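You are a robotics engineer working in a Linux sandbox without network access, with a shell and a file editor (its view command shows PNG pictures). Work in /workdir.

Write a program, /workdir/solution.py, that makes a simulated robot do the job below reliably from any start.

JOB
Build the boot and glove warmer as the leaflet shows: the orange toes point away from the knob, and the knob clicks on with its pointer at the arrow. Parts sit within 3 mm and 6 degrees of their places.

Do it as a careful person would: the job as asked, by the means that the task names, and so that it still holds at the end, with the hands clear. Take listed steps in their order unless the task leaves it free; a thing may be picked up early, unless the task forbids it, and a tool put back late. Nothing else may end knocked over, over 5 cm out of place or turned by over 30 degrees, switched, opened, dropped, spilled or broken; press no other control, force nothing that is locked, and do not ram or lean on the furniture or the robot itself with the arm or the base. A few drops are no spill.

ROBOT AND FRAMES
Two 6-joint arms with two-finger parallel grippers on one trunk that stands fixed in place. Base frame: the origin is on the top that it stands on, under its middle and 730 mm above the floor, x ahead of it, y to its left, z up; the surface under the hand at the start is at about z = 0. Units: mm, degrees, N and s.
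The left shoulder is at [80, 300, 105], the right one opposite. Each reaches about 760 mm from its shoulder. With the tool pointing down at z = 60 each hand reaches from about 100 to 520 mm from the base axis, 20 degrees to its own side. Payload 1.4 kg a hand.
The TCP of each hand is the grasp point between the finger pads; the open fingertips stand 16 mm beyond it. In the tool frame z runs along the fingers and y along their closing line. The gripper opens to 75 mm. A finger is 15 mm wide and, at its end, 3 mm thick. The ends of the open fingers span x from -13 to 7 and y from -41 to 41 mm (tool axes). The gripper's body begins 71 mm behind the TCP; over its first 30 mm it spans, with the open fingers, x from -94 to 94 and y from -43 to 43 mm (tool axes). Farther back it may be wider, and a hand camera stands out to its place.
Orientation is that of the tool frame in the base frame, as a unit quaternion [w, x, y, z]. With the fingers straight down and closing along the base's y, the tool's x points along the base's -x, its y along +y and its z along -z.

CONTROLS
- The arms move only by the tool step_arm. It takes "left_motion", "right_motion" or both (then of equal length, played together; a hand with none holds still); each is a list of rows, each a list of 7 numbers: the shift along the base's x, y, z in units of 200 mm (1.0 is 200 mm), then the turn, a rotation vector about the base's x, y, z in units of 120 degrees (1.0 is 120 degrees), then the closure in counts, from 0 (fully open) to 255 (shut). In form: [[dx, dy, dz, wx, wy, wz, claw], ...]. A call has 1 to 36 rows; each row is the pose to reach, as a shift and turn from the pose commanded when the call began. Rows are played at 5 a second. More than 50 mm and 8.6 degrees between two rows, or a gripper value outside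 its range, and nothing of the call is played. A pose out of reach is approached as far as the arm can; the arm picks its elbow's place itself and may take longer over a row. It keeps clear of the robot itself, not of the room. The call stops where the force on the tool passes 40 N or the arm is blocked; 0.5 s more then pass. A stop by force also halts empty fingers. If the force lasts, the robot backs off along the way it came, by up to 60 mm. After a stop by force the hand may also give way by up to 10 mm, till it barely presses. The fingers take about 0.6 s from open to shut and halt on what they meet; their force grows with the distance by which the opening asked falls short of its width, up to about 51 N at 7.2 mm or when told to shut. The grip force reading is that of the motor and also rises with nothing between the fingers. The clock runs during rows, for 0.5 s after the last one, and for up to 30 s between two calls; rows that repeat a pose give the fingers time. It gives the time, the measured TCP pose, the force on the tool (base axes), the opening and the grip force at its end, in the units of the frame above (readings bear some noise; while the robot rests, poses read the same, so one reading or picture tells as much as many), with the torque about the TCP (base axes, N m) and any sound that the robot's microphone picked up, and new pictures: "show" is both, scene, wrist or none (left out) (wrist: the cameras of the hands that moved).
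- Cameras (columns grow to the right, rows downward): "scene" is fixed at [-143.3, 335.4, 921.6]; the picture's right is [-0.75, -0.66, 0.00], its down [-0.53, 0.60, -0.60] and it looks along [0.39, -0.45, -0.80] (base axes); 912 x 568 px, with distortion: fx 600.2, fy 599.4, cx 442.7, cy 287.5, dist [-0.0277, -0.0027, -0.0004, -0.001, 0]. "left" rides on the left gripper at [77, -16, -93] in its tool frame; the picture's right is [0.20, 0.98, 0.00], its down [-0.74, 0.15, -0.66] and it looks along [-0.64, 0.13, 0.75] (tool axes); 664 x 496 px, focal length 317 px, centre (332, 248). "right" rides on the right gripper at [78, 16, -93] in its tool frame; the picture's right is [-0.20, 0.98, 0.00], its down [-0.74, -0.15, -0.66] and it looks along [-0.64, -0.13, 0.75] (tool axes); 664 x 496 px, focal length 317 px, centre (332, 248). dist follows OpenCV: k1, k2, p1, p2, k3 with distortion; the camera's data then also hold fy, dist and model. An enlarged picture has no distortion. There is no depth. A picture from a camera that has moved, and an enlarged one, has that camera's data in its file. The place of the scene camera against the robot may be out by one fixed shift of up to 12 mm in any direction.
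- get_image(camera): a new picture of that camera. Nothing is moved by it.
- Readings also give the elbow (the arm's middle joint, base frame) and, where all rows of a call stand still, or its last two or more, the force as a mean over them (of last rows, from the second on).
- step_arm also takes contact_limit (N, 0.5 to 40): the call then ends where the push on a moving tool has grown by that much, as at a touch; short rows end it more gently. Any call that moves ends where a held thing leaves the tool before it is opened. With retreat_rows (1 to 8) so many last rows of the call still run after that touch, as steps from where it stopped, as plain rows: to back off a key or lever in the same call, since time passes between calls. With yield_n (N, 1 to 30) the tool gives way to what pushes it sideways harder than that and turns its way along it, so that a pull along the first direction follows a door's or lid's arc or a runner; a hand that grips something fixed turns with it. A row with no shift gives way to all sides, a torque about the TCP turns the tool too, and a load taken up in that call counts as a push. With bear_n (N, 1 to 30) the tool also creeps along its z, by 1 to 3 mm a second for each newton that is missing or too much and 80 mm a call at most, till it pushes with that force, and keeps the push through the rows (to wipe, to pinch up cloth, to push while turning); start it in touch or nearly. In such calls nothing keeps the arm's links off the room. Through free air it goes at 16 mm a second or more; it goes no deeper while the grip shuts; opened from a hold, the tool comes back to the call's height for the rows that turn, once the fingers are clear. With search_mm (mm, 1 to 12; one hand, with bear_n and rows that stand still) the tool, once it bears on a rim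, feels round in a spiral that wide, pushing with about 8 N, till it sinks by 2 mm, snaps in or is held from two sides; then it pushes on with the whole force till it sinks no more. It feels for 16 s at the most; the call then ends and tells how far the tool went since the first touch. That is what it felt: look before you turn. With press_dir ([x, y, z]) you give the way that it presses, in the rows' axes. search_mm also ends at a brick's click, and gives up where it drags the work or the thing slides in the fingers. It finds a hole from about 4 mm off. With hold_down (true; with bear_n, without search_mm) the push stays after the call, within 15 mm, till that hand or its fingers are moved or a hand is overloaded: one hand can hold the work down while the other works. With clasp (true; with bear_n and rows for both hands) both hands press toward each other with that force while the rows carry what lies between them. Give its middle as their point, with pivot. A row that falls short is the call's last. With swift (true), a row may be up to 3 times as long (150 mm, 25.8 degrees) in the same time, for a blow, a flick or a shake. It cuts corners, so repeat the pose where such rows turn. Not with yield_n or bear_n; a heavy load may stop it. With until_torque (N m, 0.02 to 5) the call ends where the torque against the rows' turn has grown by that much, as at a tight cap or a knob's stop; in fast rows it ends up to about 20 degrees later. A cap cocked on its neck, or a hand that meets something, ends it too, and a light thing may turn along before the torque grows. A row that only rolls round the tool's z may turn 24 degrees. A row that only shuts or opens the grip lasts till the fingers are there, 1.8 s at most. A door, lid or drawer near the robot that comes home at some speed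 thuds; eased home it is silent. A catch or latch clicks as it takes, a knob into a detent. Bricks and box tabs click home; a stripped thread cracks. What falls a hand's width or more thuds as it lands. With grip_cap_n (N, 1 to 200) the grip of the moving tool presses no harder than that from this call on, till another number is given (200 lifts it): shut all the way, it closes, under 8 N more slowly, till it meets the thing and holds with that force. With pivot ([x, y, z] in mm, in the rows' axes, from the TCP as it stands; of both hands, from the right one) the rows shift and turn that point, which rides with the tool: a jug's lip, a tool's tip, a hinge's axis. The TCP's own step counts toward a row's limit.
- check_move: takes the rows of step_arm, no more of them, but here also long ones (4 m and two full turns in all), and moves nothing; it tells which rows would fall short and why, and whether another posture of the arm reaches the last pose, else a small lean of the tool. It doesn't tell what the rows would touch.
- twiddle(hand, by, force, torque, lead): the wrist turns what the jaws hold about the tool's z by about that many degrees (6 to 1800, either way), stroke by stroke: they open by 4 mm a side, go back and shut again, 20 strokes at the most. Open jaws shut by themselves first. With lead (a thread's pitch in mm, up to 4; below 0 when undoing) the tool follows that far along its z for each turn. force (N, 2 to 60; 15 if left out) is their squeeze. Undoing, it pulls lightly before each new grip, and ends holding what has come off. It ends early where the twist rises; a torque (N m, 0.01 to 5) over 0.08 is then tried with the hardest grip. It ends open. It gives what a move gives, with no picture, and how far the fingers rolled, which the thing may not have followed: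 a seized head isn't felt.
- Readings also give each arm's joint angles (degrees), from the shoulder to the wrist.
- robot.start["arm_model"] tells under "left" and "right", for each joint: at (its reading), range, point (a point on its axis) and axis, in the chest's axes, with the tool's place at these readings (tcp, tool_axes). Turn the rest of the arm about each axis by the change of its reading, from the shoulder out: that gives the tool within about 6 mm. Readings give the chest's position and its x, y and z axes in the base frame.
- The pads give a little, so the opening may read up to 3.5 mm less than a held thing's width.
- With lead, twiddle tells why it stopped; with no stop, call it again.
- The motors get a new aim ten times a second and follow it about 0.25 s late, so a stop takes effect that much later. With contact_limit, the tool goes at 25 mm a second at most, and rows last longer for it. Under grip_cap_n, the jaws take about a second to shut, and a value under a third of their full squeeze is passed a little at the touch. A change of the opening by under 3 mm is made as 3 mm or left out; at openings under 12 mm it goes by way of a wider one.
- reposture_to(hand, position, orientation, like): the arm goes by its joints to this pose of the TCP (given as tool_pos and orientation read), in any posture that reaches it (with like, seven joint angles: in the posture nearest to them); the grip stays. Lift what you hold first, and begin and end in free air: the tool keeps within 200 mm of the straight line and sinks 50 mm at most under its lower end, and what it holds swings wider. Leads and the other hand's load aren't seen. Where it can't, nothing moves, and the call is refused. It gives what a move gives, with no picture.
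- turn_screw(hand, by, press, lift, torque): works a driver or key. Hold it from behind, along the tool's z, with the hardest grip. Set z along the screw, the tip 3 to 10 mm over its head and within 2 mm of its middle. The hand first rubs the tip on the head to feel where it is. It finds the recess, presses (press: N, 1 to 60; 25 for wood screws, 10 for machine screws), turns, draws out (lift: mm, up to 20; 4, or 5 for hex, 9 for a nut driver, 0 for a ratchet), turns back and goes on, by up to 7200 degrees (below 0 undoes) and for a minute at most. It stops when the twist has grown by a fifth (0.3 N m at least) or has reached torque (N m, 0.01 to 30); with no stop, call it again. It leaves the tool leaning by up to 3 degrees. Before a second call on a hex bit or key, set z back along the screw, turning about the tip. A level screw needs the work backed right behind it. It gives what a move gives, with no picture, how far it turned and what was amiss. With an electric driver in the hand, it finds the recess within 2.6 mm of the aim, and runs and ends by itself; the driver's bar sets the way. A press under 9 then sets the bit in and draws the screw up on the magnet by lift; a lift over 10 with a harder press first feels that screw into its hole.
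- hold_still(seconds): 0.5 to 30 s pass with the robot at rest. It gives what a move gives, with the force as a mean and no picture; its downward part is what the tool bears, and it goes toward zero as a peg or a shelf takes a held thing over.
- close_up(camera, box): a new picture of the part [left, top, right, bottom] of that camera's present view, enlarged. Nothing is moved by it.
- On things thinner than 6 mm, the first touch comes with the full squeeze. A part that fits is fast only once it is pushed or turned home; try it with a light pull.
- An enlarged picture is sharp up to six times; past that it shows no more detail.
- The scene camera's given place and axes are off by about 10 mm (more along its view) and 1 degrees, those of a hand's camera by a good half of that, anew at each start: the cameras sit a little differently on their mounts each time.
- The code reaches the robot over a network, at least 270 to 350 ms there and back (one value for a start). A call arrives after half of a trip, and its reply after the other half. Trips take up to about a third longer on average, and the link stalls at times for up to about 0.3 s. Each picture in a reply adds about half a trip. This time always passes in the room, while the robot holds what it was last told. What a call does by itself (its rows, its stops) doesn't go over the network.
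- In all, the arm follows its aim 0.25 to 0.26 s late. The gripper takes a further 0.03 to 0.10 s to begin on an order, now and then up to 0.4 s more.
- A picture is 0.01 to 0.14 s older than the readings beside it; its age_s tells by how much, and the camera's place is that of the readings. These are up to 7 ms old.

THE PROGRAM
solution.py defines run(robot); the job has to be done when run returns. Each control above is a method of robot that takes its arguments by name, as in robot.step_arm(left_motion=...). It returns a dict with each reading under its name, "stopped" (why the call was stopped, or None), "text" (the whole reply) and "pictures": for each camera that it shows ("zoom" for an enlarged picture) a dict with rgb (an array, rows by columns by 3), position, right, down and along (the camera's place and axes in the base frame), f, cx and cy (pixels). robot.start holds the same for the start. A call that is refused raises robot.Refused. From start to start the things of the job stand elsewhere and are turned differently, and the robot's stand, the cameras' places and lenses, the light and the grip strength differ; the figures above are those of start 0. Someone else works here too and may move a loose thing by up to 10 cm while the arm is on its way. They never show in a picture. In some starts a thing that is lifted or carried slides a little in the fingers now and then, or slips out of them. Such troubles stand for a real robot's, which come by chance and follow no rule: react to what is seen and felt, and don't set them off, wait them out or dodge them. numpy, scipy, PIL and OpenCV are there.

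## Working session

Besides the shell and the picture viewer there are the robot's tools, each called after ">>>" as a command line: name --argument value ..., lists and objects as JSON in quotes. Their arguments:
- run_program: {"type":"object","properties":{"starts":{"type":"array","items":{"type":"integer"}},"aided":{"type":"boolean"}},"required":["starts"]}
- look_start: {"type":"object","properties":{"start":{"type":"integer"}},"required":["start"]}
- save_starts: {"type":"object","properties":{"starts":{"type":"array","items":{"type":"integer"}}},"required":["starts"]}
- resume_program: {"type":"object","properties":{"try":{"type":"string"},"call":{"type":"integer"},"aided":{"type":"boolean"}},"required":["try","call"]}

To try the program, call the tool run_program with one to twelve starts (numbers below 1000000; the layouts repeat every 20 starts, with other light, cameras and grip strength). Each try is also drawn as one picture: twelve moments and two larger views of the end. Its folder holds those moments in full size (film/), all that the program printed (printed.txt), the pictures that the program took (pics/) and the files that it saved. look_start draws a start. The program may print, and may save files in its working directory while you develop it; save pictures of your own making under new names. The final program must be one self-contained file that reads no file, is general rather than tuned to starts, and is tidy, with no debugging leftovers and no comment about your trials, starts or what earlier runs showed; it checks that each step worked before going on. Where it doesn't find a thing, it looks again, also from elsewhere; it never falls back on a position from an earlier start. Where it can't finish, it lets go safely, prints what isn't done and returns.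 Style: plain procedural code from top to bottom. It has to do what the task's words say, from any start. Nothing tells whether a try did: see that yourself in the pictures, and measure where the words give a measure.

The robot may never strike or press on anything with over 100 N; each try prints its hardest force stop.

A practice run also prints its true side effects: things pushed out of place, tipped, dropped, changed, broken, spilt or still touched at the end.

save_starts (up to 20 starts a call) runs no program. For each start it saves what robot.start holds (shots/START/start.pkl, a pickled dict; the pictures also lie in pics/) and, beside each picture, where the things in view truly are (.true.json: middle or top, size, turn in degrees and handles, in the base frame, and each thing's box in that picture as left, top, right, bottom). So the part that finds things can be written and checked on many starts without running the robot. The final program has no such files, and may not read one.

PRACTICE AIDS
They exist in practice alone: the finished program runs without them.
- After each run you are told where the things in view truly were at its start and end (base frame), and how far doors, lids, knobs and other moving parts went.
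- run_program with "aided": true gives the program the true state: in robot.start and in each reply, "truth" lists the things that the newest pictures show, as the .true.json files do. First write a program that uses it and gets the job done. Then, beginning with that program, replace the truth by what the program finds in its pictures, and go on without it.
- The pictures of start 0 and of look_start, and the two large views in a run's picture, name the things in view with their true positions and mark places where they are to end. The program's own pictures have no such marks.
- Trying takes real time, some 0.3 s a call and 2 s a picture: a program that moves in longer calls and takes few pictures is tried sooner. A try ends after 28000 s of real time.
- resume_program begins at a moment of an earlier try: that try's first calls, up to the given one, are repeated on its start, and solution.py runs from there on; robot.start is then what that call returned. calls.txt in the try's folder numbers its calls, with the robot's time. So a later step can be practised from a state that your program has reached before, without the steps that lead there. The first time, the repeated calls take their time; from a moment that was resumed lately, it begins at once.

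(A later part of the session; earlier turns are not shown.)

```bash
cd /workdir && cat src/a_geom.py src/b_models.py
```

```text
"""Build the boot and glove warmer in the order of its leaflet.

The hand cameras survey the table and are calibrated on the fingers and on the things they see.
Each part is then measured where it stands, gripped, measured again in the hand, lined up over
its seat, pushed home and checked. Units are mm, degrees and N; poses are 4 x 4 matrices, and
most functions of poses and joint angles also take arrays of them.
"""
from types import SimpleNamespace

import cv2
import numpy as np
from scipy.linalg import block_diag
from scipy.sparse.csgraph import dijkstra
from scipy.spatial import cKDTree
from scipy.spatial.transform import Rotation


class Trouble(Exception):
    """A step did not work, but may be tried again."""


class Failure(Exception):
    """The job can't be finished."""


# ---------------------------------------------------------------- poses

def rotation(axis, angle):
    c, s = np.cos(np.radians(angle)), np.sin(np.radians(angle))
    i, j = (axis + 1) % 3, (axis + 2) % 3
    T = np.zeros(np.shape(angle) + (4, 4))
    T[..., axis, axis] = T[..., 3, 3] = 1
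    T[..., i, i], T[..., i, j], T[..., j, i], T[..., j, j] = c, -s, s, c
    return T


def rot_x(angle):
    return rotation(0, angle)


def rot_y(angle):
    return rotation(1, angle)


def rot_z(angle):
    return rotation(2, angle)


def shift(x, y, z):
    T = np.zeros(np.broadcast(x, y, z).shape + (4, 4)) + np.eye(4)
    T[..., 0, 3], T[..., 1, 3], T[..., 2, 3] = x, y, z
    return T


def pose(axes, position):
    T = np.eye(4)
    T[:3, :3], T[:3, 3] = axes, position
    return T


def inverse(T):
    return np.linalg.inv(T)


def apply(T, points):
    if np.ndim(points) == 1:
        return T[..., :3, :3] @ points + T[..., :3, 3]
    return np.asarray(points) @ T[..., :3, :3].swapaxes(-1, -2) + T[..., None, :3, 3]


def from_twist(twist):
    """Pose from six numbers: a shift and a rotation vector."""
    T = shift(twist[..., 0], twist[..., 1], twist[..., 2])
    T[..., :3, :3] = Rotation.from_rotvec(twist[..., 3:], degrees=True).as_matrix()
    return T


def to_twist(T):
    return np.concatenate([T[..., :3, 3], Rotation.from_matrix(T[..., :3, :3]).as_rotvec(degrees=True)], axis=-1)


def gap(A, B):
    """Distance and angle between two poses."""
    cosine = (np.sum(A[..., :3, :3] * B[..., :3, :3], axis=(-1, -2)) - 1) / 2
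    return np.linalg.norm(A[..., :3, 3] - B[..., :3, 3], axis=-1), np.degrees(np.arccos(np.clip(cosine, -1, 1)))


def heading(T):
    return np.degrees(np.arctan2(T[1, 0], T[0, 0]))


def lean(T):
    return np.degrees(np.arccos(np.clip(T[..., 2, 2], -1, 1)))


# ---------------------------------------------------------------- the arms

SIDE = {'left': -1.0, 'right': 1.0}
OTHER = {'left': 'right', 'right': 'left'}
JOINT_LOW = np.array([-148.0, -88, 2, -88, 2, -118])
JOINT_HIGH = np.array([173.0, 118, 158, 88, 178, 118])
TOOL_DOWN = rot_y(180)
UPPER_ARM, FOREARM, WRIST = 264.0, (245.0, 60.0), 74.0
TOOL_OFFSET = np.array([44.0, 0, 166.3])


def arm_origin(hand):
    return np.array([60.0, -300 * SIDE[hand], 104.9])


def link_poses(hand, q):
    """Frames of the six links and of the tool."""
    s, q = SIDE[hand], np.moveaxis(q, -1, 0)
    frames = [shift(*arm_origin(hand)) @ rot_z(s * q[0])]
    for step in (shift(20, 0, 0) @ rot_y(q[1]),
                 shift(0, 0, UPPER_ARM) @ rot_y(q[2] - 90),
                 shift(FOREARM[0], 0, FOREARM[1]) @ rot_y(q[3] - 90),
                 shift(0, 0, -WRIST) @ rot_x(s * (90 - q[4])),
                 rot_z(-s * q[5]),
                 TOOL_DOWN @ shift(*TOOL_OFFSET)):
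        frames.append(frames[-1] @ step)
    return frames


def tool_pose(hand, q):
    return link_poses(hand, q)[-1]


def solve_joints(hand, T):
    """Elbow-up joint angles for a tool pose, with NaN among them if it is too far away."""
    s = SIDE[hand]
    wrist = apply(T, -TOOL_OFFSET) - arm_origin(hand)
    yaw = np.arctan2(wrist[..., 1], wrist[..., 0])
    M = rot_z(-np.degrees(yaw)) @ T @ TOOL_DOWN
    pitch = np.arctan2(M[..., 0, 2], M[..., 2, 2])
    side = np.arcsin(-np.clip(M[..., 1, 2], -1, 1))
    roll = np.arctan2(M[..., 1, 0], M[..., 1, 1])
    x = np.hypot(wrist[..., 0], wrist[..., 1]) - 20 + WRIST * np.sin(pitch)
    z = wrist[..., 2] + WRIST * np.cos(pitch)
    a, b, d = UPPER_ARM, np.hypot(*FOREARM), np.hypot(x, z)
    d = np.where((d > 20) & (d < a + b - 3), d, np.nan)
    shoulder = np.arctan2(x, z) - np.arccos((a * a + d * d - b * b) / (2 * a * d))
    elbow = np.arccos((d * d - a * a - b * b) / (2 * a * b)) + np.arctan2(FOREARM[1], FOREARM[0])
    return np.degrees(np.stack([s * yaw, shoulder, elbow, pitch - shoulder - elbow + np.pi,
                                np.pi / 2 - s * side, -s * roll], axis=-1))


def gravity_torques(q):
    """Torques of the arm's own weight about its joints, in N m."""
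    upper, fore, wrist = np.moveaxis(np.radians(np.cumsum(q[..., 1:4], axis=-1) - (0, 90, 180)), -1, 0)
    loads = np.stack([8.2 * np.sin(upper), 4.8 * np.cos(fore - 0.26), -1.5 * np.sin(wrist)], axis=-1)
    return loads @ np.array([[0, 1, 0, 0, 0, 0], [0, 1, 1, 0, 0, 0], [0, 1, 1, 1, 0, 0]])


def sensitivity(model, state, used):
    """Change of the model's pose, as a twist, with each of the used entries of the state."""
    A = np.zeros((6, len(state)))
    A[:, used] = to_twist(inverse(model(state)) @ model(state + 0.01 * np.eye(len(state))[used])).T / 0.01
    return A


def read_joints(reply, hand):
    """Joint angles, refined by the finer reading of the tool's pose."""
    w, x, y, z = reply[hand + '_orientation']
    q = np.delete(np.array(reply[hand + '_joint angles'], float), 2)
    miss = to_twist(inverse(tool_pose(hand, q)) @ pose(Rotation.from_quat([x, y, z, w]).as_matrix(), reply[hand + '_tool_pos']))
    A = sensitivity(lambda angles: tool_pose(hand, angles), q, np.arange(6))
    return q + np.linalg.solve(A.T @ A + np.eye(6), A.T @ miss)


def camera_mount(hand):
    s = SIDE[hand]
    axes = np.array([[-0.2035 * s, 0.979, 0], [-0.7385, -0.1535 * s, -0.6565], [-0.643, -0.1335 * s, 0.754]])
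    return pose(Rotation.from_matrix(axes.T).as_matrix(), (77.0, 16.0 * s, -93.0))


# ---------------------------------------------------------------- calibration
# One state vector holds five groups of six numbers for each arm: the joints' offsets, scale errors
# and sag under load, and the errors in the mounts of the arm and of its camera. After them come
# the place and heading of each thing on the table.

MOUNT = {hand: camera_mount(hand) for hand in SIDE}
ARM_STATE = {'left': slice(0, 30), 'right': slice(30, 60)}
ARM_MEAN = np.ravel([[0] * 6, [0] * 6, [0, 0.2, 0.03, 0.45, 0, 0], [0, 0, 0, 0, -0.3, 0], [0] * 6])
ARM_SPREAD = np.ravel([[0.8, 0.8, 0.8, 2, 2, 4], [0.5] * 6, [0.01, 0.2, 0.1, 0.4, 0.01, 0.01],
                       [9, 6, 4, 0.3, 0.5, 0.01], [4, 4, 8, 0.6, 0.6, 0.6]])
JOINT_PLAY = np.array([0.12, 0.08, 0.08, 0.15, 0.15, 0.15])


def joint_errors(state, hand, q):
    arm = state[..., ARM_STATE[hand]]
    return arm[..., :6] + arm[..., 6:12] * (q - (0, 0, 90, 0, 90, 0)) / 100 + arm[..., 12:18] * gravity_torques(q)


def arm_error(state, hand):
    origin = arm_origin(hand)
    return shift(*origin) @ from_twist(state[..., ARM_STATE[hand]][..., 18:24]) @ shift(*-origin)


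def true_links(state, hand, q):
    """Where the links and the tool truly are at these joint readings."""
    error = arm_error(state, hand)
    return [error @ T for T in link_poses(hand, q + joint_errors(state, hand, q))]


def true_tool(state, hand, q):
    return true_links(state, hand, q)[-1]


def true_mount(state, hand):
    return MOUNT[hand] @ from_twist(state[..., ARM_STATE[hand]][..., 24:])


def true_camera(state, hand, q):
    return true_tool(state, hand, q) @ true_mount(state, hand)


def joints_for(state, hand, T):
    """Joint readings at which the tool truly has the pose T."""
    q = solve_joints(hand, inverse(arm_error(state, hand)) @ T)
    return q - joint_errors(state, hand, q - joint_errors(state, hand, q))


def joint_room(q):
    """Degrees left to the nearest joint limit."""
    return np.nan_to_num(np.minimum(q - JOINT_LOW, JOINT_HIGH - q).min(-1), nan=-99)


def thing_pose(state, thing):
    x, y, turn = np.moveaxis(state[..., thing.slot], -1, 0)
    return shift(x, y, 0) @ rot_z(turn) @ thing.stance


# ---------------------------------------------------------------- shapes of the parts
# A shape is a list of convex pieces and a table of marks: edges drawn on its faces. A row of that
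# table holds a point, the edge's direction, the face's normal and the edge's sign: 1 if the mark
# is darker than its surroundings, -1 if it is lighter.

def directions(around, levels):
    return np.array([[np.cos(up) * np.cos(a), np.cos(up) * np.sin(a), np.sin(up)]
                     for up in np.linspace(-np.pi / 2, np.pi / 2, levels + 2)[1:-1]
                     for a in np.arange(around) * 2 * np.pi / around] + [[0, 0, 1], [0, 0, -1]])


FACETS = directions(16, 7)


def piece(points, distinct=False):
    """Convex hull of the points. A distinct piece stands out even from the rest of its shape."""
    points = np.asarray(points, float)
    centre = (points.min(0) + points.max(0)) / 2
    return SimpleNamespace(points=points, reach=(points @ FACETS.T).max(0), centre=centre,
                           radius=np.linalg.norm(points - centre, axis=1).max(), distinct=distinct)


def turned(profile, x=0.0, y=0.0, distinct=False):
    """Convex solid of revolution from (radius, height) pairs."""
    angles = np.arange(64) * np.pi / 32
    return piece(np.vstack([np.c_[x + r * np.cos(angles), y + r * np.sin(angles), np.full(64, z)]
                            for r, z in profile]), distinct)


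def rounded(corners, radius):
    """Convex hull of equal balls."""
    return piece((np.array(corners, float)[:, None] + radius * FACETS).reshape(-1, 3))


def block(low, high, radius=0.0):
    corners = [(x, y, z) for x in (low[0] + radius, high[0] - radius)
               for y in (low[1] + radius, high[1] - radius) for z in (low[2] + radius, high[2] - radius)]
    return rounded(corners, radius) if radius else piece(corners)


def mark(corners, sign, spacing=3.0):
    """Edges of a flat polygon whose corners run anticlockwise, seen from outside."""
    corners = np.array(corners, float)
    normal = np.cross(corners[1] - corners[0], corners[2] - corners[1])
    rows = []
    for a, b in zip(corners, np.roll(corners, -1, 0)):
        length = np.linalg.norm(b - a)
        count = max(1, int(length / spacing))
        for k in range(count):
            rows.append([*(a + (b - a) * (k + 1) / (count + 1)), *(b - a) / length,
                         *normal / np.linalg.norm(normal), sign])
    return np.array(rows)


def bar(x0, x1, half_width, z, sign, turn=0.0, origin=(0, 0, 0)):
    corners = [(x0, -half_width, z), (x1, -half_width, z), (x1, half_width, z), (x0, half_width, z)]
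    return mark(apply(shift(*origin) @ rot_z(turn), corners), sign)


def grille(x, y, z, spokes):
    """The eight openings in a spigot; without the spokes if their heading isn't known."""
    rows = []
    for k in range(8):
        for angle in (15, 30):
            T = shift(x, y, z) @ rot_z(45 * k + angle)
            rows.append([*apply(T, (13.3, 0, 0)), *T[:3, 1], 0, 0, 1, 1])
        T = shift(x, y, z) @ rot_z(45 * k)
        for r in (6.5, 11.0) if spokes else ():
            rows += [[*apply(T, (r, 1.15 * s, 0)), *T[:3, 0] * s, 0, 0, 1, 1] for s in (1, -1)]
    return np.array(rows)


def spigot(z, x=0.0, y=0.0, distinct=False):
    return turned([(16.95, z), (16.95, z + 16.1), (15.15, z + 17.9)], x, y, distinct)


def shape(pieces, marks=(), **facts):
    points = np.vstack([p.points for p in pieces])
    return SimpleNamespace(pieces=pieces, points=points, marks=np.vstack([np.zeros((0, 10)), *marks]), low=points.min(0),
                           high=points.max(0), middle=(points.min(0) + points.max(0)) / 2, **facts)


def tube_shape(length, colour):
    body = turned([(20.4, 0), (21, 0.6), (21, length - 0.6), (20.4, length)])
    return shape([body, spigot(length)], [grille(0, 0, length + 18, False)], colours=[colour], round=True)


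def boot_shape():
    outline = [(-17, 24), (18, 24), (48, 44), (48, 52), (-17, 52)]
    body = rounded([(x, y, z) for x, z in outline for y in (-17, 17)], 4)
    vents = [bar(x - 1.5, x + 1.5, 13, 56, 1) for x in (2, 10, 18, 26, 34)]
    return shape([turned([(20.4, 0), (21, 0.6), (21, 20)]), body], vents, colours=['orange'], round=False)


def filter_shape():
    mesh = [mark([(6 * s, -30 * s, 5), (6 * s, 30 * s, 5), (6 * s, 30 * s, 41), (6 * s, -30 * s, 41)], 1)
            for s in (1, -1)]
    return shape([block((-6, -35, 0), (6, 35, 46), 1), block((-6, -15, 45), (6, 15, 62), 1.5)], mesh,
                 colours=['pale', 'black', 'brown'], round=False)


FRONT_SEATS = [(-36.0, 97.0), (-36.0, -97.0)]
REAR_SEATS = [(42.0, 55.0), (42.0, -55.0)]
SLOT_X, SHAFT_X, DECK, REST_FLOOR = -4.0, -46.0, 60.0, 5.0


def base_shape():
    seats = FRONT_SEATS + REAR_SEATS
    marks = [grille(x, y, DECK + 17.9, True) for x, y in seats] + [bar(SLOT_X - 6.5, SLOT_X + 6.5, 35.5, DECK, 1)]
    marks += [bar(17.7, 22.3, 0.8, DECK + 0.35, -1, 30 * k, (-44, 0, 0)) for k in range(-4, 5)]
    marks.append(mark([(-60, 0, DECK + 0.35), (-68.3, 4.3, DECK + 0.35), (-68.3, -4.3, DECK + 0.35)], -1, 2.5))
    marks += [mark([(-75.2, y + 1.65, 15.7), (-75.2, y - 1.65, 15.7), (-75.2, y - 1.65, 48.1), (-75.2, y + 1.65, 48.1)], 1, 20)
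              for k in range(7) for y in (73.5 + 7 * k, -73.5 - 7 * k)]
    pieces = [block((-74.9, -129.8, 3.8), (74.8, 129.8, DECK), 6)] + [spigot(DECK, x, y, True) for x, y in seats]
    pieces.append(turned([(3, DECK), (3, DECK + 10), (1.8, DECK + 11.2)], SHAFT_X, 0, True))
    return shape(pieces, marks, colours=['blue'], round=False)


SHAPES = {
    'base': base_shape(),
    'filter': filter_shape(),
    'rest': shape([block((-22, -44, 0), (22, 44, 18), 1)], colours=['brown'], round=False),
    'knob': shape([turned([(15, 0), (15, 8), (14.2, 17), (13.5, 18)])], colours=['pale'], round=True),
    'short tube': tube_shape(70, 'black'),
    'long tube': tube_shape(100, 'pale'),
    'glove nozzle': shape([turned([(20.4, 0), (21, 0.6), (21, 28), (18.5, 44), (14, 59), (12.5, 62.5), (10, 64)])],
                          colours=['yellow'], round=True),
    'boot nozzle': boot_shape(),
}


def resting(kind, turns):
    """Poses of a part that lies on the table, turned in these ways, with its middle over the origin."""
    form = SHAPES[kind]
    return [shift(*-apply(T, form.middle)[:2], -apply(T, form.points)[:, 2].min()) @ T for T in turns]


# The ways in which each thing may rest: as it is laid out, then as it may be after a fall.
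STANCES = {
    'base': [np.eye(4)],
    'filter': [shift(0, 0, REST_FLOOR)] + resting('filter', rot_y([90, 0])),
    'knob': resting('knob', rot_y([0, 93, 180])),
    'short tube': resting('short tube', rot_y([0, 90, 180])),
    'glove nozzle': resting('glove nozzle', rot_y([0, 90, 103])),
    'long tube': resting('long tube', rot_y([0, 90, 180])),
    'boot nozzle': [np.eye(4)] + resting('boot nozzle', [*rot_y([-90, 180, 54]), *rot_x([90, -90])]),
}

# A finger's outer front edge and inner back edge as (x, distance from the pad, z) in the tool frame.
FINGER_FRONT = [(6.9, 2.6, 15.6), (6.8, 5, 3.1), (6.9, 7.4, -11.1), (7.2, 10.4, -19.2), (7.1, 16.7, -33.9), (7.1, 19.6, -41)]
FINGER_BACK = [(6.2, 0.1, 15.5), (-3.9, 0.1, 15.4), (-15.4, 0.1, 3), (-20.6, 0.4, -2.8), (-42.4, 1.8, -27)]
FINGER_PIECES = [
    [(7, 0, 16), (7, 3, 16), (-4, 0, 16), (-4, 3, 16), (7, 0, -11), (7, 7.5, -11), (-28, 0, -11), (-28, 6, -11)],
    [(7, 0, -11), (7, 7.5, -11), (-28, 0, -11), (-28, 6, -11), (9, 0, -41), (9, 20, -41), (-56, 0, -41), (-56, 15, -41)],
    [(9, 0, -41), (9, 20, -41), (-56, 0, -41), (-56, 15, -41), (14, 0, -66), (14, 22, -66), (-78, 0, -66), (-78, 22, -66)]]


def hand_shape(opening):
    pieces = [piece([(x, s * (opening / 2 + y), z) for x, y, z in corners])
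              for corners in FINGER_PIECES for s in (1, -1)]
    return shape(pieces + [block((-94, -58, -100), (10, 58, -62))], colours=['black', 'pale', 'blue'])


def finger_edges(opening):
    """Outline of the fingers as the hand's own camera sees it: points, directions and signs."""
    rows = []
    for s in (1, -1):
        line = np.array([(x, s * (opening / 2 + y), z) for x, y, z in FINGER_FRONT[::-1] + FINGER_BACK])[::s]
        for a, b in zip(line, line[1:]):
            length = np.linalg.norm(b - a)
            count = max(1, int(length / 1.5))
            rows += [[*(a + (b - a) * (k + 0.5) / count), *(b - a) / length, 1] for k in range(count)]
    return np.array(rows)


def rod(a, b, radius):
    return piece((np.array([a, b], float)[:, None] + radius * directions(8, 3)).reshape(-1, 3))


POLE = ((-5.0, 0.0, 90.0), (-130.0, 0.0, 560.0))
STAND = shape([turned([(48, 0), (48, 45), (35, 110)]), rod(*POLE, 28)]
              + [turned([(45, 0), (45, 70)], 60, y) for y in (300, -300)]
              + [block((22, y - 102, 0), (98, y + 102, 8)) for y in (300, -300)], colours=['black', 'pale', 'blue'])


def arm_shape(f, with_hand):
    """Generous shape of an arm with the link frames f."""
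    pieces = [rod(f[0][:3, 3] - (0, 0, 30), f[1][:3, 3], 48), rod(f[1][:3, 3], f[2][:3, 3], 42)]
    if with_hand:
        pieces += [rod(f[2][:3, 3], f[3][:3, 3], 68), rod(f[3][:3, 3], apply(f[6], (-44, 0, -90)), 75),
                   rod(*apply(f[6], [(-20, 0, -20), (-44, 0, -80)]), 65),
                   rod(*apply(f[6], [(77, 0, -93), (0, 0, -105)]), 35)]
    return shape(pieces, colours=['black', 'pale', 'blue'])
```

```bash
cd /workdir && cat src/c_vision.py
```

```text
# ---------------------------------------------------------------- fitting shapes to pictures
# A body is a pair of a shape and its pose. Edges are rows of a point, a direction and a sign
# (0 for an outline, which may be lighter or darker than what lies behind it).

def make_view(picture, reply, hand):
    """A hand camera's picture with the readings that go with it."""
    image = cv2.GaussianBlur(picture['rgb'].astype(np.float32), (0, 0), 0.7)
    return SimpleNamespace(image=image, f=picture['f'], centre=np.array([picture['cx'], picture['cy']]) - 0.5,
                           size=np.array(image.shape[1::-1]), slopes={}, hand=hand, q=read_joints(reply, hand),
                           other_q=read_joints(reply, OTHER[hand]), opening=reply[hand + '_grip_width'])


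def project(view, points):
    return points[..., :2] / np.maximum(points[..., 2:], 5) * view.f + view.centre


def in_picture(view, pixels, border=4):
    return np.all((pixels > border) & (pixels < view.size - 1 - border), axis=-1)


def sample(image, pixels):
    pixels = np.clip(pixels, -9, 9999).astype(np.float32)
    return cv2.remap(image, pixels[..., 0], pixels[..., 1], cv2.INTER_LINEAR, borderMode=cv2.BORDER_REPLICATE)


def blocked(part, eye, points, margin):
    """Which points the convex piece, grown by the margin, hides from the eye."""
    rays = points - eye
    nearest = np.clip(rays @ (part.centre - eye) / np.sum(rays * rays, axis=1), 0, 1)
    near = np.linalg.norm(eye + nearest[:, None] * rays - part.centre, axis=1) < part.radius + margin + 1
    hidden = np.zeros(len(points), bool)
    if near.any():
        rate = rays[near] @ FACETS.T
        rate[rate == 0] = 1e-9
        meet = (part.reach + margin - FACETS @ eye) / rate
        enter, leave = np.where(rate < 0, meet, 0).max(1), np.where(rate > 0, meet, 9).min(1)
        hidden[near] = (enter < leave) & (enter < 1)
    return hidden


def hidden_by(bodies, eye, points, margin, spare=None):
    hidden = np.zeros(len(points), bool)
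    for number, (form, T) in enumerate(bodies):
        back = inverse(T)
        local_eye, local = apply(back, eye), apply(back, points)
        for index, part in enumerate(form.pieces):
            if (number, index) != spare:
                hidden |= blocked(part, local_eye, local, margin)
    return hidden


def outline(part, eye, step):
    """Edges along the outline of a convex piece, about `step` radians apart as the eye sees them."""
    ahead = -FACETS[np.argmax(FACETS @ eye - part.reach)]
    across = np.cross(ahead, (0.36, 0.48, 0.8))
    across /= np.linalg.norm(across)
    rays = part.points - eye
    flat = np.c_[rays @ across, rays @ np.cross(ahead, across)] / np.maximum(rays @ ahead, 1e-3)[:, None]
    corners = part.points[cv2.convexHull((flat * 100).astype(np.float32), clockwise=True, returnPoints=False)[:, 0]]
    sides = np.roll(corners, -1, 0) - corners
    middles = corners + sides / 2 - eye
    spans = np.linalg.norm(np.cross(sides, middles), axis=1) / np.sum(middles * middles, axis=1)
    ends = np.cumsum(spans)
    places = np.arange(step / 2, ends[-1], step)
    k = np.searchsorted(ends, places)
    points = corners[k] + sides[k] * (1 - (ends[k] - places) / spans[k])[:, None]
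    return np.c_[points, sides[k] / np.linalg.norm(sides[k], axis=1)[:, None], np.zeros(len(k))]


def visible_edges(view, T, bodies, screens):
    """Edges of the bodies that the view shows. T takes their common frame to the camera's, where the screens lie."""
    eye = inverse(T)[:3, 3]
    groups = []
    for number, (form, place) in enumerate(bodies):
        local_eye = apply(inverse(place), eye)
        step = np.clip(2.5 / np.linalg.norm(local_eye), 2.5 / view.f, 8 / view.f)
        sight = local_eye - form.marks[:, :3]
        facing = np.sum(sight * form.marks[:, 6:9], axis=1) > 0.3 * np.linalg.norm(sight, axis=1)
        lists = [(None, form.marks[facing][:, [0, 1, 2, 3, 4, 5, 9]])]
        lists += [((number, index), outline(part, local_eye, step)) for index, part in enumerate(form.pieces)]
        for own, edges in lists:
            edges = np.c_[apply(place, edges[:, :3]), edges[:, 3:6] @ place[:3, :3].T, edges[:, 6]]
            seen = apply(T, edges[:, :3])
            edges = edges[(seen[:, 2] > 20) & in_picture(view, project(view, seen))]
            if len(edges) and own and not form.pieces[own[1]].distinct:
                beyond = eye + (edges[:, :3] - eye) * 2
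                siblings = hidden_by([(form, place)], eye, beyond, 0.3, (0, own[1]))
                edges = edges[~siblings & ~hidden_by(bodies, eye, edges[:, :3], 0.3, own)]
            elif len(edges):
                others = bodies[:number] + bodies[number + 1:]
                edges = edges[~hidden_by(others, eye, edges[:, :3], 1.0)]
                edges = edges[~hidden_by([(form, place)], eye, edges[:, :3], -1.0, own and (0, own[1]))]
            groups.append(edges)
    edges = np.vstack(groups)
    return edges[~hidden_by(screens, np.zeros(3), apply(T, edges[:, :3]), 2.0)] if len(edges) else edges


def edges_in_view(view, T, edges):
    """Points in the camera's frame, their pixels and the outward normals there."""
    points = apply(T, edges[:, :3])
    pixels = project(view, points)
    along = project(view, points + 0.1 * edges[:, 3:6] @ T[:3, :3].T) - pixels
    return points, pixels, np.c_[-along[:, 1], along[:, 0]] / (np.linalg.norm(along, axis=1)[:, None] + 1e-9)


def edge_jacobian(view, T, edges, points, normals):
    """Pixels that each edge moves outward for a unit of each twist component."""
    pull = np.c_[normals, -np.sum(normals * points[:, :2], axis=1) / points[:, 2]] * view.f / points[:, 2:]
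    pull = pull @ T[:3, :3]
    return np.c_[pull, np.radians(np.cross(edges[:, :3], pull))]


def find_edges(view, pixels, normals, signs, reach):
    """Offset along each normal of the likeliest step in the picture, and whether there is one."""
    offsets = np.arange(-reach - 1, reach + 1.01, 0.5)
    line = pixels[:, None] + offsets[:, None] * normals[:, None]
    aside = normals[:, None, ::-1] * (0.8, -0.8)
    profile = (sample(view.image, line + aside) + sample(view.image, line - aside)) / 2
    change = profile[:, 2:] - profile[:, :-2]
    strength = np.where(signs[:, None] == 0, np.sqrt(np.mean(change ** 2, axis=2)), change.mean(2) * signs[:, None])
    offsets = offsets[2:-2]
    before, here, after = strength[:, :-2], strength[:, 1:-1], strength[:, 2:]
    peaks = (here >= before) & (here > after) & (here > 1.2 + 0.012 * profile[:, 2:-2].mean(2))
    best = np.argmax(np.where(peaks, here * np.exp(-(offsets / reach) ** 2), -1), axis=1)
    pick = np.arange(len(best)), best
    bend = np.minimum(before[pick] - 2 * here[pick] + after[pick], -1e-6)
    return offsets[best] + np.clip(0.25 * (before[pick] - after[pick]) / bend, -0.3, 0.3), peaks[pick]


def slope_field(view, blur):
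    """Saturated gradients of brightness and of hue."""
    if blur not in view.slopes:
        logs = np.log(view.image + 12)
        layers = []
        for layer in (logs.mean(2), logs[..., 0] - logs[..., 2]):
            layer = cv2.GaussianBlur(layer, (0, 0), blur)
            slope = np.dstack([cv2.Sobel(layer, -1, 1, 0), cv2.Sobel(layer, -1, 0, 1)]) * blur
            layers.append(slope / (np.linalg.norm(slope, axis=2, keepdims=True) + 0.45))
        view.slopes[blur] = np.dstack(layers)
    return view.slopes[blur]


def rough_fit(view, T, edges, spread):
    """Twist, within the covariance `spread`, that lays the edges best on steps in the picture."""
    edges = edges[::1 + len(edges) // 180]
    points, pixels, normals = edges_in_view(view, T, edges)
    J = edge_jacobian(view, T, edges, points, normals)
    root = np.linalg.cholesky(spread + 1e-9 * np.eye(6))
    random = np.random.default_rng(0)
    mean, scatter = np.zeros(6), 1.3 * np.eye(6)
    for _ in range(7):
        wobble = np.sqrt(np.mean(np.sum((J @ root @ scatter) ** 2, axis=1)))
        if wobble < 0.8:
            break
        draws = mean + random.normal(size=(700, 6)) @ scatter.T
        twists = draws @ root.T
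        turns = Rotation.from_rotvec(twists[:, 3:], degrees=True).as_matrix()
        moved = apply(T, edges[:, :3] @ turns.transpose(0, 2, 1) + twists[:, None, :3])
        slope = sample(slope_field(view, 4 if wobble > 12 else 2 if wobble > 4 else 1), project(view, moved))
        light, hue = np.sum(slope[..., :2] * normals, axis=2), np.sum(slope[..., 2:] * normals, axis=2)
        score = np.where(edges[:, 6] == 0, np.maximum(abs(light), abs(hue)), light * edges[:, 6]).mean(1)
        best = draws[np.argsort(0.004 * np.sum(draws ** 2, axis=1) - score)[:20]]
        mean = (best[:3].mean(0) + best.mean(0)) / 2
        scatter = np.linalg.cholesky(0.9 * (best - mean).T @ (best - mean) / len(best) + 0.08 * scatter @ scatter.T)
    return root @ mean


def fit_pose(view, guess, spread, edges_at):
    """Refine a pose in the camera's frame, given the covariance of its twist and a function that lists its edges.

    The result has the pose, the share of the edges that were found and the picture's information about the twist.
    """
    result = SimpleNamespace(pose=guess, share=0.0, count=0)
    edges = edges_at(guess)
    if len(edges) < 12:
        return result
    stiffness = np.linalg.inv(spread + 1e-9 * np.eye(6))
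    T = guess @ from_twist(rough_fit(view, guess, edges, spread))
    for number, reach in enumerate((5, 4, 3, 3, 2, 2, 2)):
        if number in (0, 3):
            edges = edges_at(T)
            if len(edges) < 12:
                return result
        points, pixels, normals = edges_in_view(view, T, edges)
        offsets, found = find_edges(view, pixels, normals, edges[:, 6], reach)
        J = edge_jacobian(view, T, edges, points, normals)
        noise = (0.8 ** 2 + (0.3 * view.f / points[:, 2]) ** 2) * max(1, len(edges) / 150)
        tolerance = np.hypot(0.35 * reach, 0.2 * view.f / points[:, 2])
        astray, step = to_twist(inverse(guess) @ T), np.zeros(6)
        for _ in range(5):
            weights = found / noise / (1 + ((offsets - J @ step) / tolerance / 1.5) ** 2) ** 2
            information, pull = J.T @ (J * weights[:, None]), J.T @ (weights * offsets)
            step = np.linalg.solve(information + stiffness, pull - stiffness @ astray)
        T = T @ from_twist(step)
    good = found & (abs(offsets - J @ step) < 1.2 * tolerance)
    return SimpleNamespace(pose=T, share=good.mean(), count=good.sum(), edges=edges, good=good,
                           information=information, pull=pull - information @ step,
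                           spread=np.linalg.inv(information + stiffness))


# ---------------------------------------------------------------- keeping track of things
# A thing has a kind, a slot in the state, a stance (its pose at the origin with heading 0) and a
# list of the bodies that are attached to it. It is unsure until it is seen from near or from two sides.

def extras_of(job, kind, stance):
    in_rest = stance is STANCES['filter'][0] and not any(thing.kind == 'rest' for thing in job.things)
    return [(SHAPES['rest'], inverse(stance))] if in_rest else []


def headless(kind, stance):
    """Whether a thing that rests like this has the same outline at any heading."""
    return SHAPES[kind].round and abs(stance[2, 2]) > 0.9


def add_thing(job, kind, x, y, turn, stance, doubt):
    size = len(job.state)
    job.state = np.r_[job.state, x, y, turn]
    job.spread = block_diag(job.spread, np.diag(np.square([*doubt[:2], 0.1 if headless(kind, stance) else doubt[2]])))
    return SimpleNamespace(kind=kind, slot=slice(size, size + 3), stance=stance, extras=extras_of(job, kind, stance),
                           unsure=True, eye=None, failures=0, checked=False)


def placed(T, bodies):
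    return [(form, T @ place) for form, place in bodies]


def own_bodies(thing):
    return [(SHAPES[thing.kind], np.eye(4))] + thing.extras


def table_bodies(job, but=None, doubtful=True):
    return [body for thing in job.things if thing is not but and (doubtful or not thing.unsure)
            for body in placed(thing_pose(job.state, thing), own_bodies(thing))]


def robot_bodies(job, view):
    """The robot's own bodies that may stand in the view."""
    other = OTHER[view.hand]
    return [(hand_shape(view.opening), true_tool(job.state, view.hand, view.q)), (STAND, np.eye(4)),
            (arm_shape(true_links(job.state, view.hand, view.q), False), np.eye(4)),
            (arm_shape(true_links(job.state, other, view.other_q), True), np.eye(4))]


def held_bodies(job, view):
    if job.held is None:
        return []
    q = view.q if job.held.hand == view.hand else view.other_q
    return [(SHAPES[job.held.kind], true_tool(job.state, job.held.hand, q) @ job.held.pose)]


def view_camera(job, view):
    return true_camera(job.state, view.hand, view.q)


def measure(job, view, model, used, edges_at, doubt=None):
    """Fit what the model places in the camera's frame, within the state's uncertainty or the given doubt.

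    The model takes the state followed by the play in the joints, and depends on the used entries.
    """
    start = np.r_[job.state, np.zeros(6)]
    A = sensitivity(model, start, used)
    spread = A @ block_diag(job.spread, np.diag(JOINT_PLAY ** 2)) @ A.T + np.diag([0.1] * 3 + [0.02] * 3)
    fit = fit_pose(view, model(start), spread if doubt is None else np.diag(np.square(doubt)), edges_at)
    fit.model, fit.used = model, used
    return fit


def absorb(job, view, fit):
    """Correct the state by a fit, unless the two contradict each other."""
    size = len(job.state)
    start = state = np.r_[job.state, np.zeros(6)]
    stiffness = np.linalg.inv(block_diag(job.spread, np.diag(JOINT_PLAY ** 2)))
    for _ in range(2):
        A = sensitivity(fit.model, state, fit.used)
        miss = to_twist(inverse(fit.pose) @ fit.model(state))
        total = stiffness + A.T @ fit.information @ A
        state = state + np.linalg.solve(total, A.T @ (fit.pull - fit.information @ miss) - stiffness @ (state - start))
    miss = to_twist(inverse(fit.pose) @ fit.model(state))
    if (state - start) @ stiffness @ (state - start) + miss @ fit.information @ miss > 50:
        return False
    job.state, job.spread = state[:size], np.linalg.inv(total)[:size, :size]
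    view.q = view.q + state[size:]
    return True


def calibrate_on_fingers(job, view):
    edges = finger_edges(view.opening)
    fit = measure(job, view, lambda state: inverse(true_mount(state, view.hand)),
                  np.r_[ARM_STATE[view.hand]][24:], lambda T: edges)
    return fit.share > 0.85 and absorb(job, view, fit)


def measure_thing(job, view, thing, doubt=None):
    def model(state):
        return inverse(true_camera(state, view.hand, view.q + state[..., -6:])) @ thing_pose(state, thing)

    others = robot_bodies(job, view) + table_bodies(job, thing) + held_bodies(job, view)
    screens = placed(inverse(view_camera(job, view)), others)
    return measure(job, view, model, np.r_[ARM_STATE[view.hand], thing.slot, -6:0],
                   lambda T: visible_edges(view, T, own_bodies(thing), screens), doubt)


def pointer_angle(view, T):
    """Direction of the red pointer on a knob that has the pose T in the camera's frame, or None."""
    angles, radii = np.arange(0, 360, 2), np.arange(4, 12.5, 0.5)
    points = apply(T @ rot_z(angles), np.c_[radii, 0 * radii, 18 + 0 * radii])
    redness = shades(sample(view.image, project(view, points)))[..., 1].mean(1)
    redness -= np.median(redness)
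    if redness.max() < 0.1:
        return None
    peak = angles[redness.argmax()]
    offsets = (angles - peak + 180) % 360 - 180
    return peak + np.average(offsets, weights=np.maximum(redness - redness.max() / 3, 0) * (abs(offsets) < 45))


def measure_held(job, view):
    """Find the part between the fingers, where it may have slid along the pads or swung between them."""
    held, mount = job.held, true_mount(job.state, view.hand)
    screens = [(hand_shape(view.opening), inverse(mount))] + placed(inverse(view_camera(job, view)), table_bodies(job))
    fits = []
    for looseness in (1, 3, 6):
        slip = to_twist(held.pose @ inverse(held.unslipped)) * (1, 0, 1, 0, 1, 0)
        A = sensitivity(lambda twist: from_twist(twist) @ held.unslipped, slip, np.arange(6))
        spread = A @ np.diag(np.square([2 * looseness, 0.4, 2 * looseness, 0.7, 3 * looseness, 0.7])) @ A.T
        fits.append(fit_pose(view, inverse(mount) @ from_twist(slip) @ held.unslipped, spread,
                             lambda T: visible_edges(view, T, [(SHAPES[held.kind], np.eye(4))], screens)))
        if fits[-1].share > 0.8:
            break
    fit = fits[np.argmax([fit.share - 0.05 * number for number, fit in enumerate(fits)])]
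    held.seen = fit.share > 0.5
    if held.seen:
        held.pose = mount @ fit.pose
        if held.kind == 'knob':
            turn = rot_z(pointer_angle(view, fit.pose) or 0)
            held.pose, held.unslipped = held.pose @ turn, held.unslipped @ turn


def measure_seated(job, view, kind, seat):
    """Pose of a fitted part against its seat on the base, or None if the view doesn't show it there."""
    back, base = inverse(view_camera(job, view)), thing_pose(job.state, job.base)
    others = [body for body in table_bodies(job) if gap(body[1], base @ seat)[0] > 1]
    screens = placed(back, robot_bodies(job, view) + others)
    fit = fit_pose(view, back @ base @ seat, np.diag(np.square([0.6, 0.6, 3, 1.5, 1.5, 3])),
                   lambda T: visible_edges(view, T, [(SHAPES[kind], np.eye(4))], screens))
    if fit.share < 0.5:
        return None
    turn = pointer_angle(view, fit.pose) if kind == 'knob' else None
    return inverse(back @ base @ seat) @ fit.pose @ rot_z(turn or 0)
```

```bash
cd /workdir && cat src/d_detect.py
```

```text
# ---------------------------------------------------------------- finding things by colour
# Maps are seen from above: rows run along x and columns along y.

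CELL, MAP_CORNER, MAP_CELLS = 3.0, np.array([-180.0, -930.0]), (310, 620)
MAP_POINTS = np.dstack([*np.meshgrid(*(MAP_CORNER[k] + CELL * np.arange(MAP_CELLS[k]) for k in (0, 1)), indexing='ij'),
                        np.zeros(MAP_CELLS)])
# Colours relative to the table's, from shade to highlight, as logarithms: brightness, red / green, green / blue.
PALETTE = {'table': [(-0.9, 0.08, 0.09), (-0.45, 0.05, 0.06), (-0.1, 0.01, 0.02), (0.15, -0.01, -0.03), (0.3, -0.03, -0.06)],
           'pale': [(-0.75, -0.05, -0.13), (-0.15, -0.05, -0.15), (0.45, -0.07, -0.2)],
           'black': [(-2.9, -0.04, -0.12), (-1.6, -0.03, -0.13), (-0.95, -0.06, -0.18)],
           'blue': [(-1.4, -0.22, -0.34), (-0.9, -0.24, -0.38), (-0.4, -0.23, -0.37), (-0.15, -0.2, -0.3)],
           'orange': [(-1.6, 0.74, 0.4), (-0.75, 0.72, 0.46), (-0.45, 0.57, 0.39), (-0.15, 0.42, 0.31), (0.1, 0.3, 0.18)],
           'yellow': [(-1.2, 0.24, 0.75), (-0.45, 0.15, 0.82), (-0.15, 0.06, 0.76), (0.2, 0.01, 0.5)],
           'brown': [(-1.8, 0.28, 0.25), (-0.45, 0.26, 0.19)],
           'red': [(-1.6, 1.2, -0.25), (-0.7, 1.1, -0.25), (-0.3, 0.8, -0.2), (0, 0.45, -0.17)],
           'navy': [(-2.2, -0.4, -0.6), (-0.7, -0.5, -0.7)]}
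NEEDED = {'base': 1, 'filter': 1, 'knob': 1, 'short tube': 4, 'glove nozzle': 2, 'long tube': 2, 'boot nozzle': 2}
NEAR = 330


def from_above(view, camera, image, height):
    """The picture as it falls on a level plane, with zeros where the view doesn't reach."""
    points = apply(inverse(camera), MAP_POINTS + (0, 0, height))
    pixels = project(view, points)
    return sample(image, pixels) * (in_picture(view, pixels, 1) & (points[..., 2] > 20)).reshape(
        MAP_CELLS + (1,) * (image.ndim - 2))


def shades(rgb):
    """Brightness and two hues, all as logarithms."""
    logs = np.log(rgb + 14)
    return np.stack([logs.mean(-1) / 2, logs[..., 0] - logs[..., 1], logs[..., 1] - logs[..., 2]], axis=-1)


def table_colour(job, views):
    """The commonest light, warm colour in front of the robot, as it would be without overexposure."""
    pixels = []
    for view in views:
        camera = view_camera(job, view)
        image = view.image * (silhouette(view, placed(inverse(camera), robot_bodies(job, view))) == 0)[..., None]
        pixels.append(from_above(view, camera, image, 0)[60:190:2, 110:510:2].reshape(-1, 3))
    pixels = np.vstack(pixels)
    hues = shades(pixels)[:, 1:]
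    pixels = pixels[(pixels.mean(1) > 60) & (abs(hues[:, 0] - 0.1) < 0.2) & (abs(hues[:, 1] - 0.25) < 0.2)]
    if len(pixels) < 500:
        raise Failure('the table is not to be seen')
    red, green, blue = np.log(pixels + 4).T
    yellowness = np.median((green - blue)[green <= max(np.log(254), np.percentile(green, 30))])
    alike = abs(green - blue - yellowness - 0.02) < 0.06
    redness = np.median((red - green)[alike & (red <= max(np.log(254), np.percentile(red[alike], 3)))])
    return np.exp(np.median(blue[alike]) + np.array([yellowness + redness, yellowness, 0])) - 4


def colour_chart(table):
    """For a grid of 64 x 64 x 64 colours, how well each one suits each line of the palette."""
    grid = shades(np.stack(np.meshgrid(*[np.arange(2, 256, 4, dtype=np.float32)] * 3, indexing='ij'), axis=-1))
    distances = []
    for line in map(np.array, PALETTE.values()):
        light = np.arange(line[0, 0], line[-1, 0] + 0.01, 0.08)
        red, green = np.interp(light, line[:, 0], line[:, 1]), np.interp(light, line[:, 0], line[:, 2])
        logs = light[:, None] + np.c_[2 * red + green, green - red, -red - 2 * green] / 3
        samples = shades(np.clip((table + 4) * np.exp(logs) - 4, 0, 255)).astype(np.float32)
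        distances.append(np.min([np.linalg.norm(grid - colour, axis=-1) for colour in samples], axis=0))
    weights = np.exp(-np.array(distances) / 0.035)
    return dict(zip(PALETTE, weights / (weights.sum(0) + np.exp(-0.28 / 0.035))))


def colour_masks(view, chart):
    red, green, blue = np.moveaxis(np.clip(view.image / 4, 0, 63).astype(int), -1, 0)
    return {colour: suits[red, green, blue].astype(np.float32) for colour, suits in chart.items()}


def fill(canvas, pixels):
    corners = cv2.convexHull((np.clip(pixels, -5000, 5000) * 16).astype(np.int32))
    cv2.fillConvexPoly(canvas, corners, 1, cv2.LINE_8, 4)


def silhouette(view, bodies):
    """Mask of the pixels covered by bodies that are given in the camera's frame."""
    canvas = np.zeros(view.image.shape[:2], np.uint8)
    for form, T in bodies:
        for part in form.pieces:
            points = apply(T, part.points)
            if points[:, 2].max() > 20:
                fill(canvas, project(view, points[points[:, 2] > -20]))
    return canvas


def evidence_for(job, view, colours):
    """1 where the view shows these colours unexplained, -1 where it shows table, 0 where it can't tell."""
    bodies = robot_bodies(job, view) + held_bodies(job, view) + table_bodies(job, doubtful=False)
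    alike = [body for body in bodies if set(body[0].colours) & set(colours)]
    explained = cv2.dilate(silhouette(view, placed(inverse(view_camera(job, view)), alike)), np.ones((5, 5)))
    return sum(view.masks[colour] for colour in colours) * (explained == 0) - view.masks['table']


def match_shadow(evidence, height, eye, points, play):
    """Slide the outline of some clouds of points over a map of evidence. Returns the best score and the shift to it."""
    cells = [((eye + (cloud - eye) * ((eye[2] - height) / (eye[2] - cloud[:, 2:])))[:, :2] - MAP_CORNER) / CELL
             for cloud in points]
    low, high = np.vstack(cells).min(0).astype(int) - 5, np.vstack(cells).max(0).astype(int) + 6
    if np.any(low < play) or np.any(high + play > MAP_CELLS):
        return 0, np.zeros(2)
    inside = np.zeros(high - low, np.float32)
    for cloud in cells:
        fill(inside, (cloud - low)[:, ::-1])
    ring = cv2.dilate(inside, np.ones((7, 7))) - inside
    inside = cv2.erode(inside, np.ones((2, 2)))
    window = evidence[low[0] - play:high[0] + play, low[1] - play:high[1] + play]
    filled = cv2.matchTemplate(np.maximum(window, window / 2), inside / inside.sum(), cv2.TM_CCORR)
    around = cv2.matchTemplate(window, ring / ring.sum(), cv2.TM_CCORR)
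    scores = np.maximum(filled, 0) ** 0.7 * np.maximum(-around, 0) ** 0.3
    return scores.max(), (np.array(np.unravel_index(scores.argmax(), scores.shape)) - play) * CELL


def candidates(job, view, kind):
    """Places where the colours suggest a thing of this kind, as (score, kind, stance, middle, heading)."""
    form, camera, found = SHAPES[kind], view_camera(job, view), []
    evidence, eye = evidence_for(job, view, form.colours), camera[:3, 3]
    size, play = (40, 20) if kind == 'base' else (7, 8)
    least = {'base': 0.35, 'filter': 0.35, 'knob': 0.25}.get(kind, 0.5)
    for stance in STANCES[kind][:None if job.base else 1]:
        middle = apply(stance, form.middle)
        if eye[2] < 2 * middle[2] + 50:
            continue
        clouds = [apply(shift(*-middle[:2], 0) @ stance @ T, part.points[::1 + len(part.points) // 200])
                  for body, T in [(form, np.eye(4))] + extras_of(job, kind, stance) for part in body.pieces]
        above = from_above(view, camera, evidence, middle[2])
        density = cv2.GaussianBlur(cv2.blur(np.maximum(above, 0), (size, size)), (0, 0), 1.5)
        density *= np.sqrt(np.maximum(cv2.blur(np.maximum(-above, 0), (size + 30, size + 30)) - 0.1, 0))
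        density *= np.linalg.norm(MAP_POINTS[..., :2] - eye[:2], axis=2) < min(520, 2 * (eye[2] - middle[2]))
        density *= (MAP_POINTS[..., 0] > -90) & (MAP_POINTS[..., 0] < 620)
        for _ in range(40):
            row, column = np.unravel_index(density.argmax(), MAP_CELLS)
            if density[row, column] < 0.18:
                break
            cv2.circle(density, (int(column), int(row)), play + 2, 0, -1)
            trials = []
            for turn in [0] if headless(kind, stance) else range(0, 360, 15):
                T = shift(*MAP_POINTS[row, column]) @ rot_z(turn)
                score, move = match_shadow(above, middle[2], eye, [apply(T, cloud) for cloud in clouds], play)
                trials.append((score, turn, *(T[:2, 3] + move)))
            _, turn, x, y = max(trials)
            T = shift(x, y, 0) @ rot_z(turn)
            score, move = match_shadow(above, middle[2], eye, [apply(T, cloud) for cloud in clouds], play)
            if score > least:
                found.append((score, kind, stance, (x, y) + move, turn))
    return found


def missing(job, kind):
    """How many things of this kind are yet to be found."""
    known = sum(thing.kind == kind and not thing.unsure for thing in job.things)
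    return NEEDED[kind] - known - job.done.count(kind) - (job.held is not None and job.held.kind == kind)


def confirm(job, view, rivals):
    """Of rival candidates for one place, enter as a thing the one whose edges are best seen in the picture."""
    state, spread, things = job.state, job.spread, job.things
    job.things = [thing for thing in things if not thing.unsure]
    trials = []
    for score, kind, stance, middle, turn in rivals:
        for turn in (turn,) if headless(kind, stance) else (turn, turn + 180):
            x, y = middle - apply(rot_z(turn) @ stance, SHAPES[kind].middle)[:2]
            thing = add_thing(job, kind, x, y, turn, stance, (40, 40, 20))
            fit = measure_thing(job, view, thing, (8, 8, 8, 2, 2, 6) if stance[2, 2] > 0.9 else (8, 8, 8, 5, 5, 5))
            if fit.share > 0.65 and fit.count > {'base': 150, 'knob': 16}.get(kind, 25):
                if stance is not STANCES['knob'][0] or pointer_angle(view, fit.pose) is not None:
                    trials.append((fit.share + 0.3 * score, fit, thing, job.state, job.spread))
            job.state, job.spread = state, spread
    job.things = things
    for _, fit, thing, job.state, job.spread in sorted(trials, key=lambda trial: -trial[0])[:2]:
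        if absorb(job, view, fit):
            break
    else:
        job.state, job.spread = state, spread
        return
    thing.eye = view_camera(job, view)[:3, 3]
    thing.unsure = np.linalg.norm(fit.pose[:3, 3]) > NEAR
    for old in things:
        if old.kind == thing.kind and old.unsure and (old is job.base or apart(job, old, thing) < 45):
            old.slot, old.stance, old.eye, old.unsure = thing.slot, thing.stance, thing.eye, thing.unsure
            old.extras = old.extras if old is job.base else thing.extras
            return
    job.things.append(thing)


def middle_of(job, thing):
    return apply(thing_pose(job.state, thing), SHAPES[thing.kind].middle)


def apart(job, thing, other):
    return np.linalg.norm((middle_of(job, thing) - middle_of(job, other))[:2])


def detect(job, view, seen):
    """Look for the things that are still missing; kinds of like colour compete for each place."""
    wanted = {colour for kind in NEEDED if missing(job, kind) > 0 for colour in SHAPES[kind].colours}
    found = [option for kind in NEEDED if wanted & set(SHAPES[kind].colours) for option in candidates(job, view, kind)]
    known = [thing for thing in job.things if thing not in seen]
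    found.sort(key=lambda option: -option[0])
    while found:
        score, kind, _, middle, _ = found[0]
        alike = [option[1] == kind and option[0] > 0.75 * score and np.linalg.norm(option[3] - middle) < 25 for option in found]
        taken = [middle_of(job, thing)[:2] for thing in job.things if not thing.unsure or thing not in known]
        if missing(job, kind) > 0 and all(np.linalg.norm(middle - other) > 33 for other in taken):
            confirm(job, view, [option for option, rival in zip(found, alike) if rival][:8])
        found = [option for option, rival in zip(found, alike) if not rival]


def track(job, view, thing):
    """Measure a known thing again. Returns whether it was seen in its place."""
    camera = view_camera(job, view)
    form, T = SHAPES[thing.kind], inverse(camera) @ thing_pose(job.state, thing)
    own = silhouette(view, [(form, T)]) > 0
    if own.sum() < 150 or np.linalg.norm(T[:3, 3]) > 620:
        return False
    fit = measure_thing(job, view, thing)
    others = robot_bodies(job, view) + table_bodies(job, thing) + held_bodies(job, view)
    others += placed(thing_pose(job.state, thing), thing.extras)
    clear = own & (silhouette(view, placed(inverse(camera), others)) == 0)
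    if clear.sum() < 100:
        return False
    coloured = sum(view.masks[colour][clear].mean() for colour in form.colours)
    if fit.share > 0.6 and fit.count > 16 and coloured > 0.35 and absorb(job, view, fit):
        if np.linalg.norm(T[:3, 3]) < NEAR or thing.eye is None or np.linalg.norm(camera[:3, 3] - thing.eye) > 60:
            thing.unsure = False
        if thing.kind == 'knob' and thing.stance[2, 2] > 0.9:
            job.state[thing.slot][2] += pointer_angle(view, fit.pose) or 0
        return True
    corners = project(view, apply(T, form.pieces[0].points))
    if clear.sum() > 0.5 * own.sum() and in_picture(view, corners).mean() > 0.7 and coloured < 0.5:
        thing.unsure = True
        if view.masks['table'][clear].mean() > 0.7 and thing is not job.base:
            forget(job, thing)
    return False


def forget(job, thing):
    job.lost = middle_of(job, thing)[:2]
    job.things.remove(thing)


def map_table(job, view):
    """Note where the view shows bare table."""
    camera = view_camera(job, view)
    bare = cv2.erode((view.masks['table'] > 0.25).astype(np.float32), np.ones((3, 3)))
    bare *= silhouette(view, placed(inverse(camera), robot_bodies(job, view)[:1])) == 0
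    steep = np.linalg.norm(MAP_POINTS[..., :2] - camera[:2, 3], axis=2) < 2 * camera[2, 3]
    view.bare = steep & (cv2.blur(from_above(view, camera, bare, 0), (3, 3)) > 0.95)
    job.bare |= view.bare


def study(job, view):
    """Take in all that a view shows of the table. Returns the things that were seen."""
    view.masks = colour_masks(view, job.charts[view.hand])
    job.spread = job.spread + np.diag(([0.04 ** 2] * 6 + [0] * 24) * 2 + [0.1 ** 2] * (len(job.state) - 60))
    seen = [thing for thing in sorted(job.things, key=lambda thing: thing.kind != 'base')
            if thing.kind in NEEDED and track(job, view, thing)]
    detect(job, view, seen)
    for number, thing in list(enumerate(job.things))[::-1]:
        twin = any(other.kind == thing.kind and apart(job, thing, other) < 25 for other in job.things[:number])
        if twin or thing.unsure and missing(job, thing.kind) <= 0:
            job.things.remove(thing)
    map_table(job, view)
    view.masks, view.slopes = None, {}
    return seen
```

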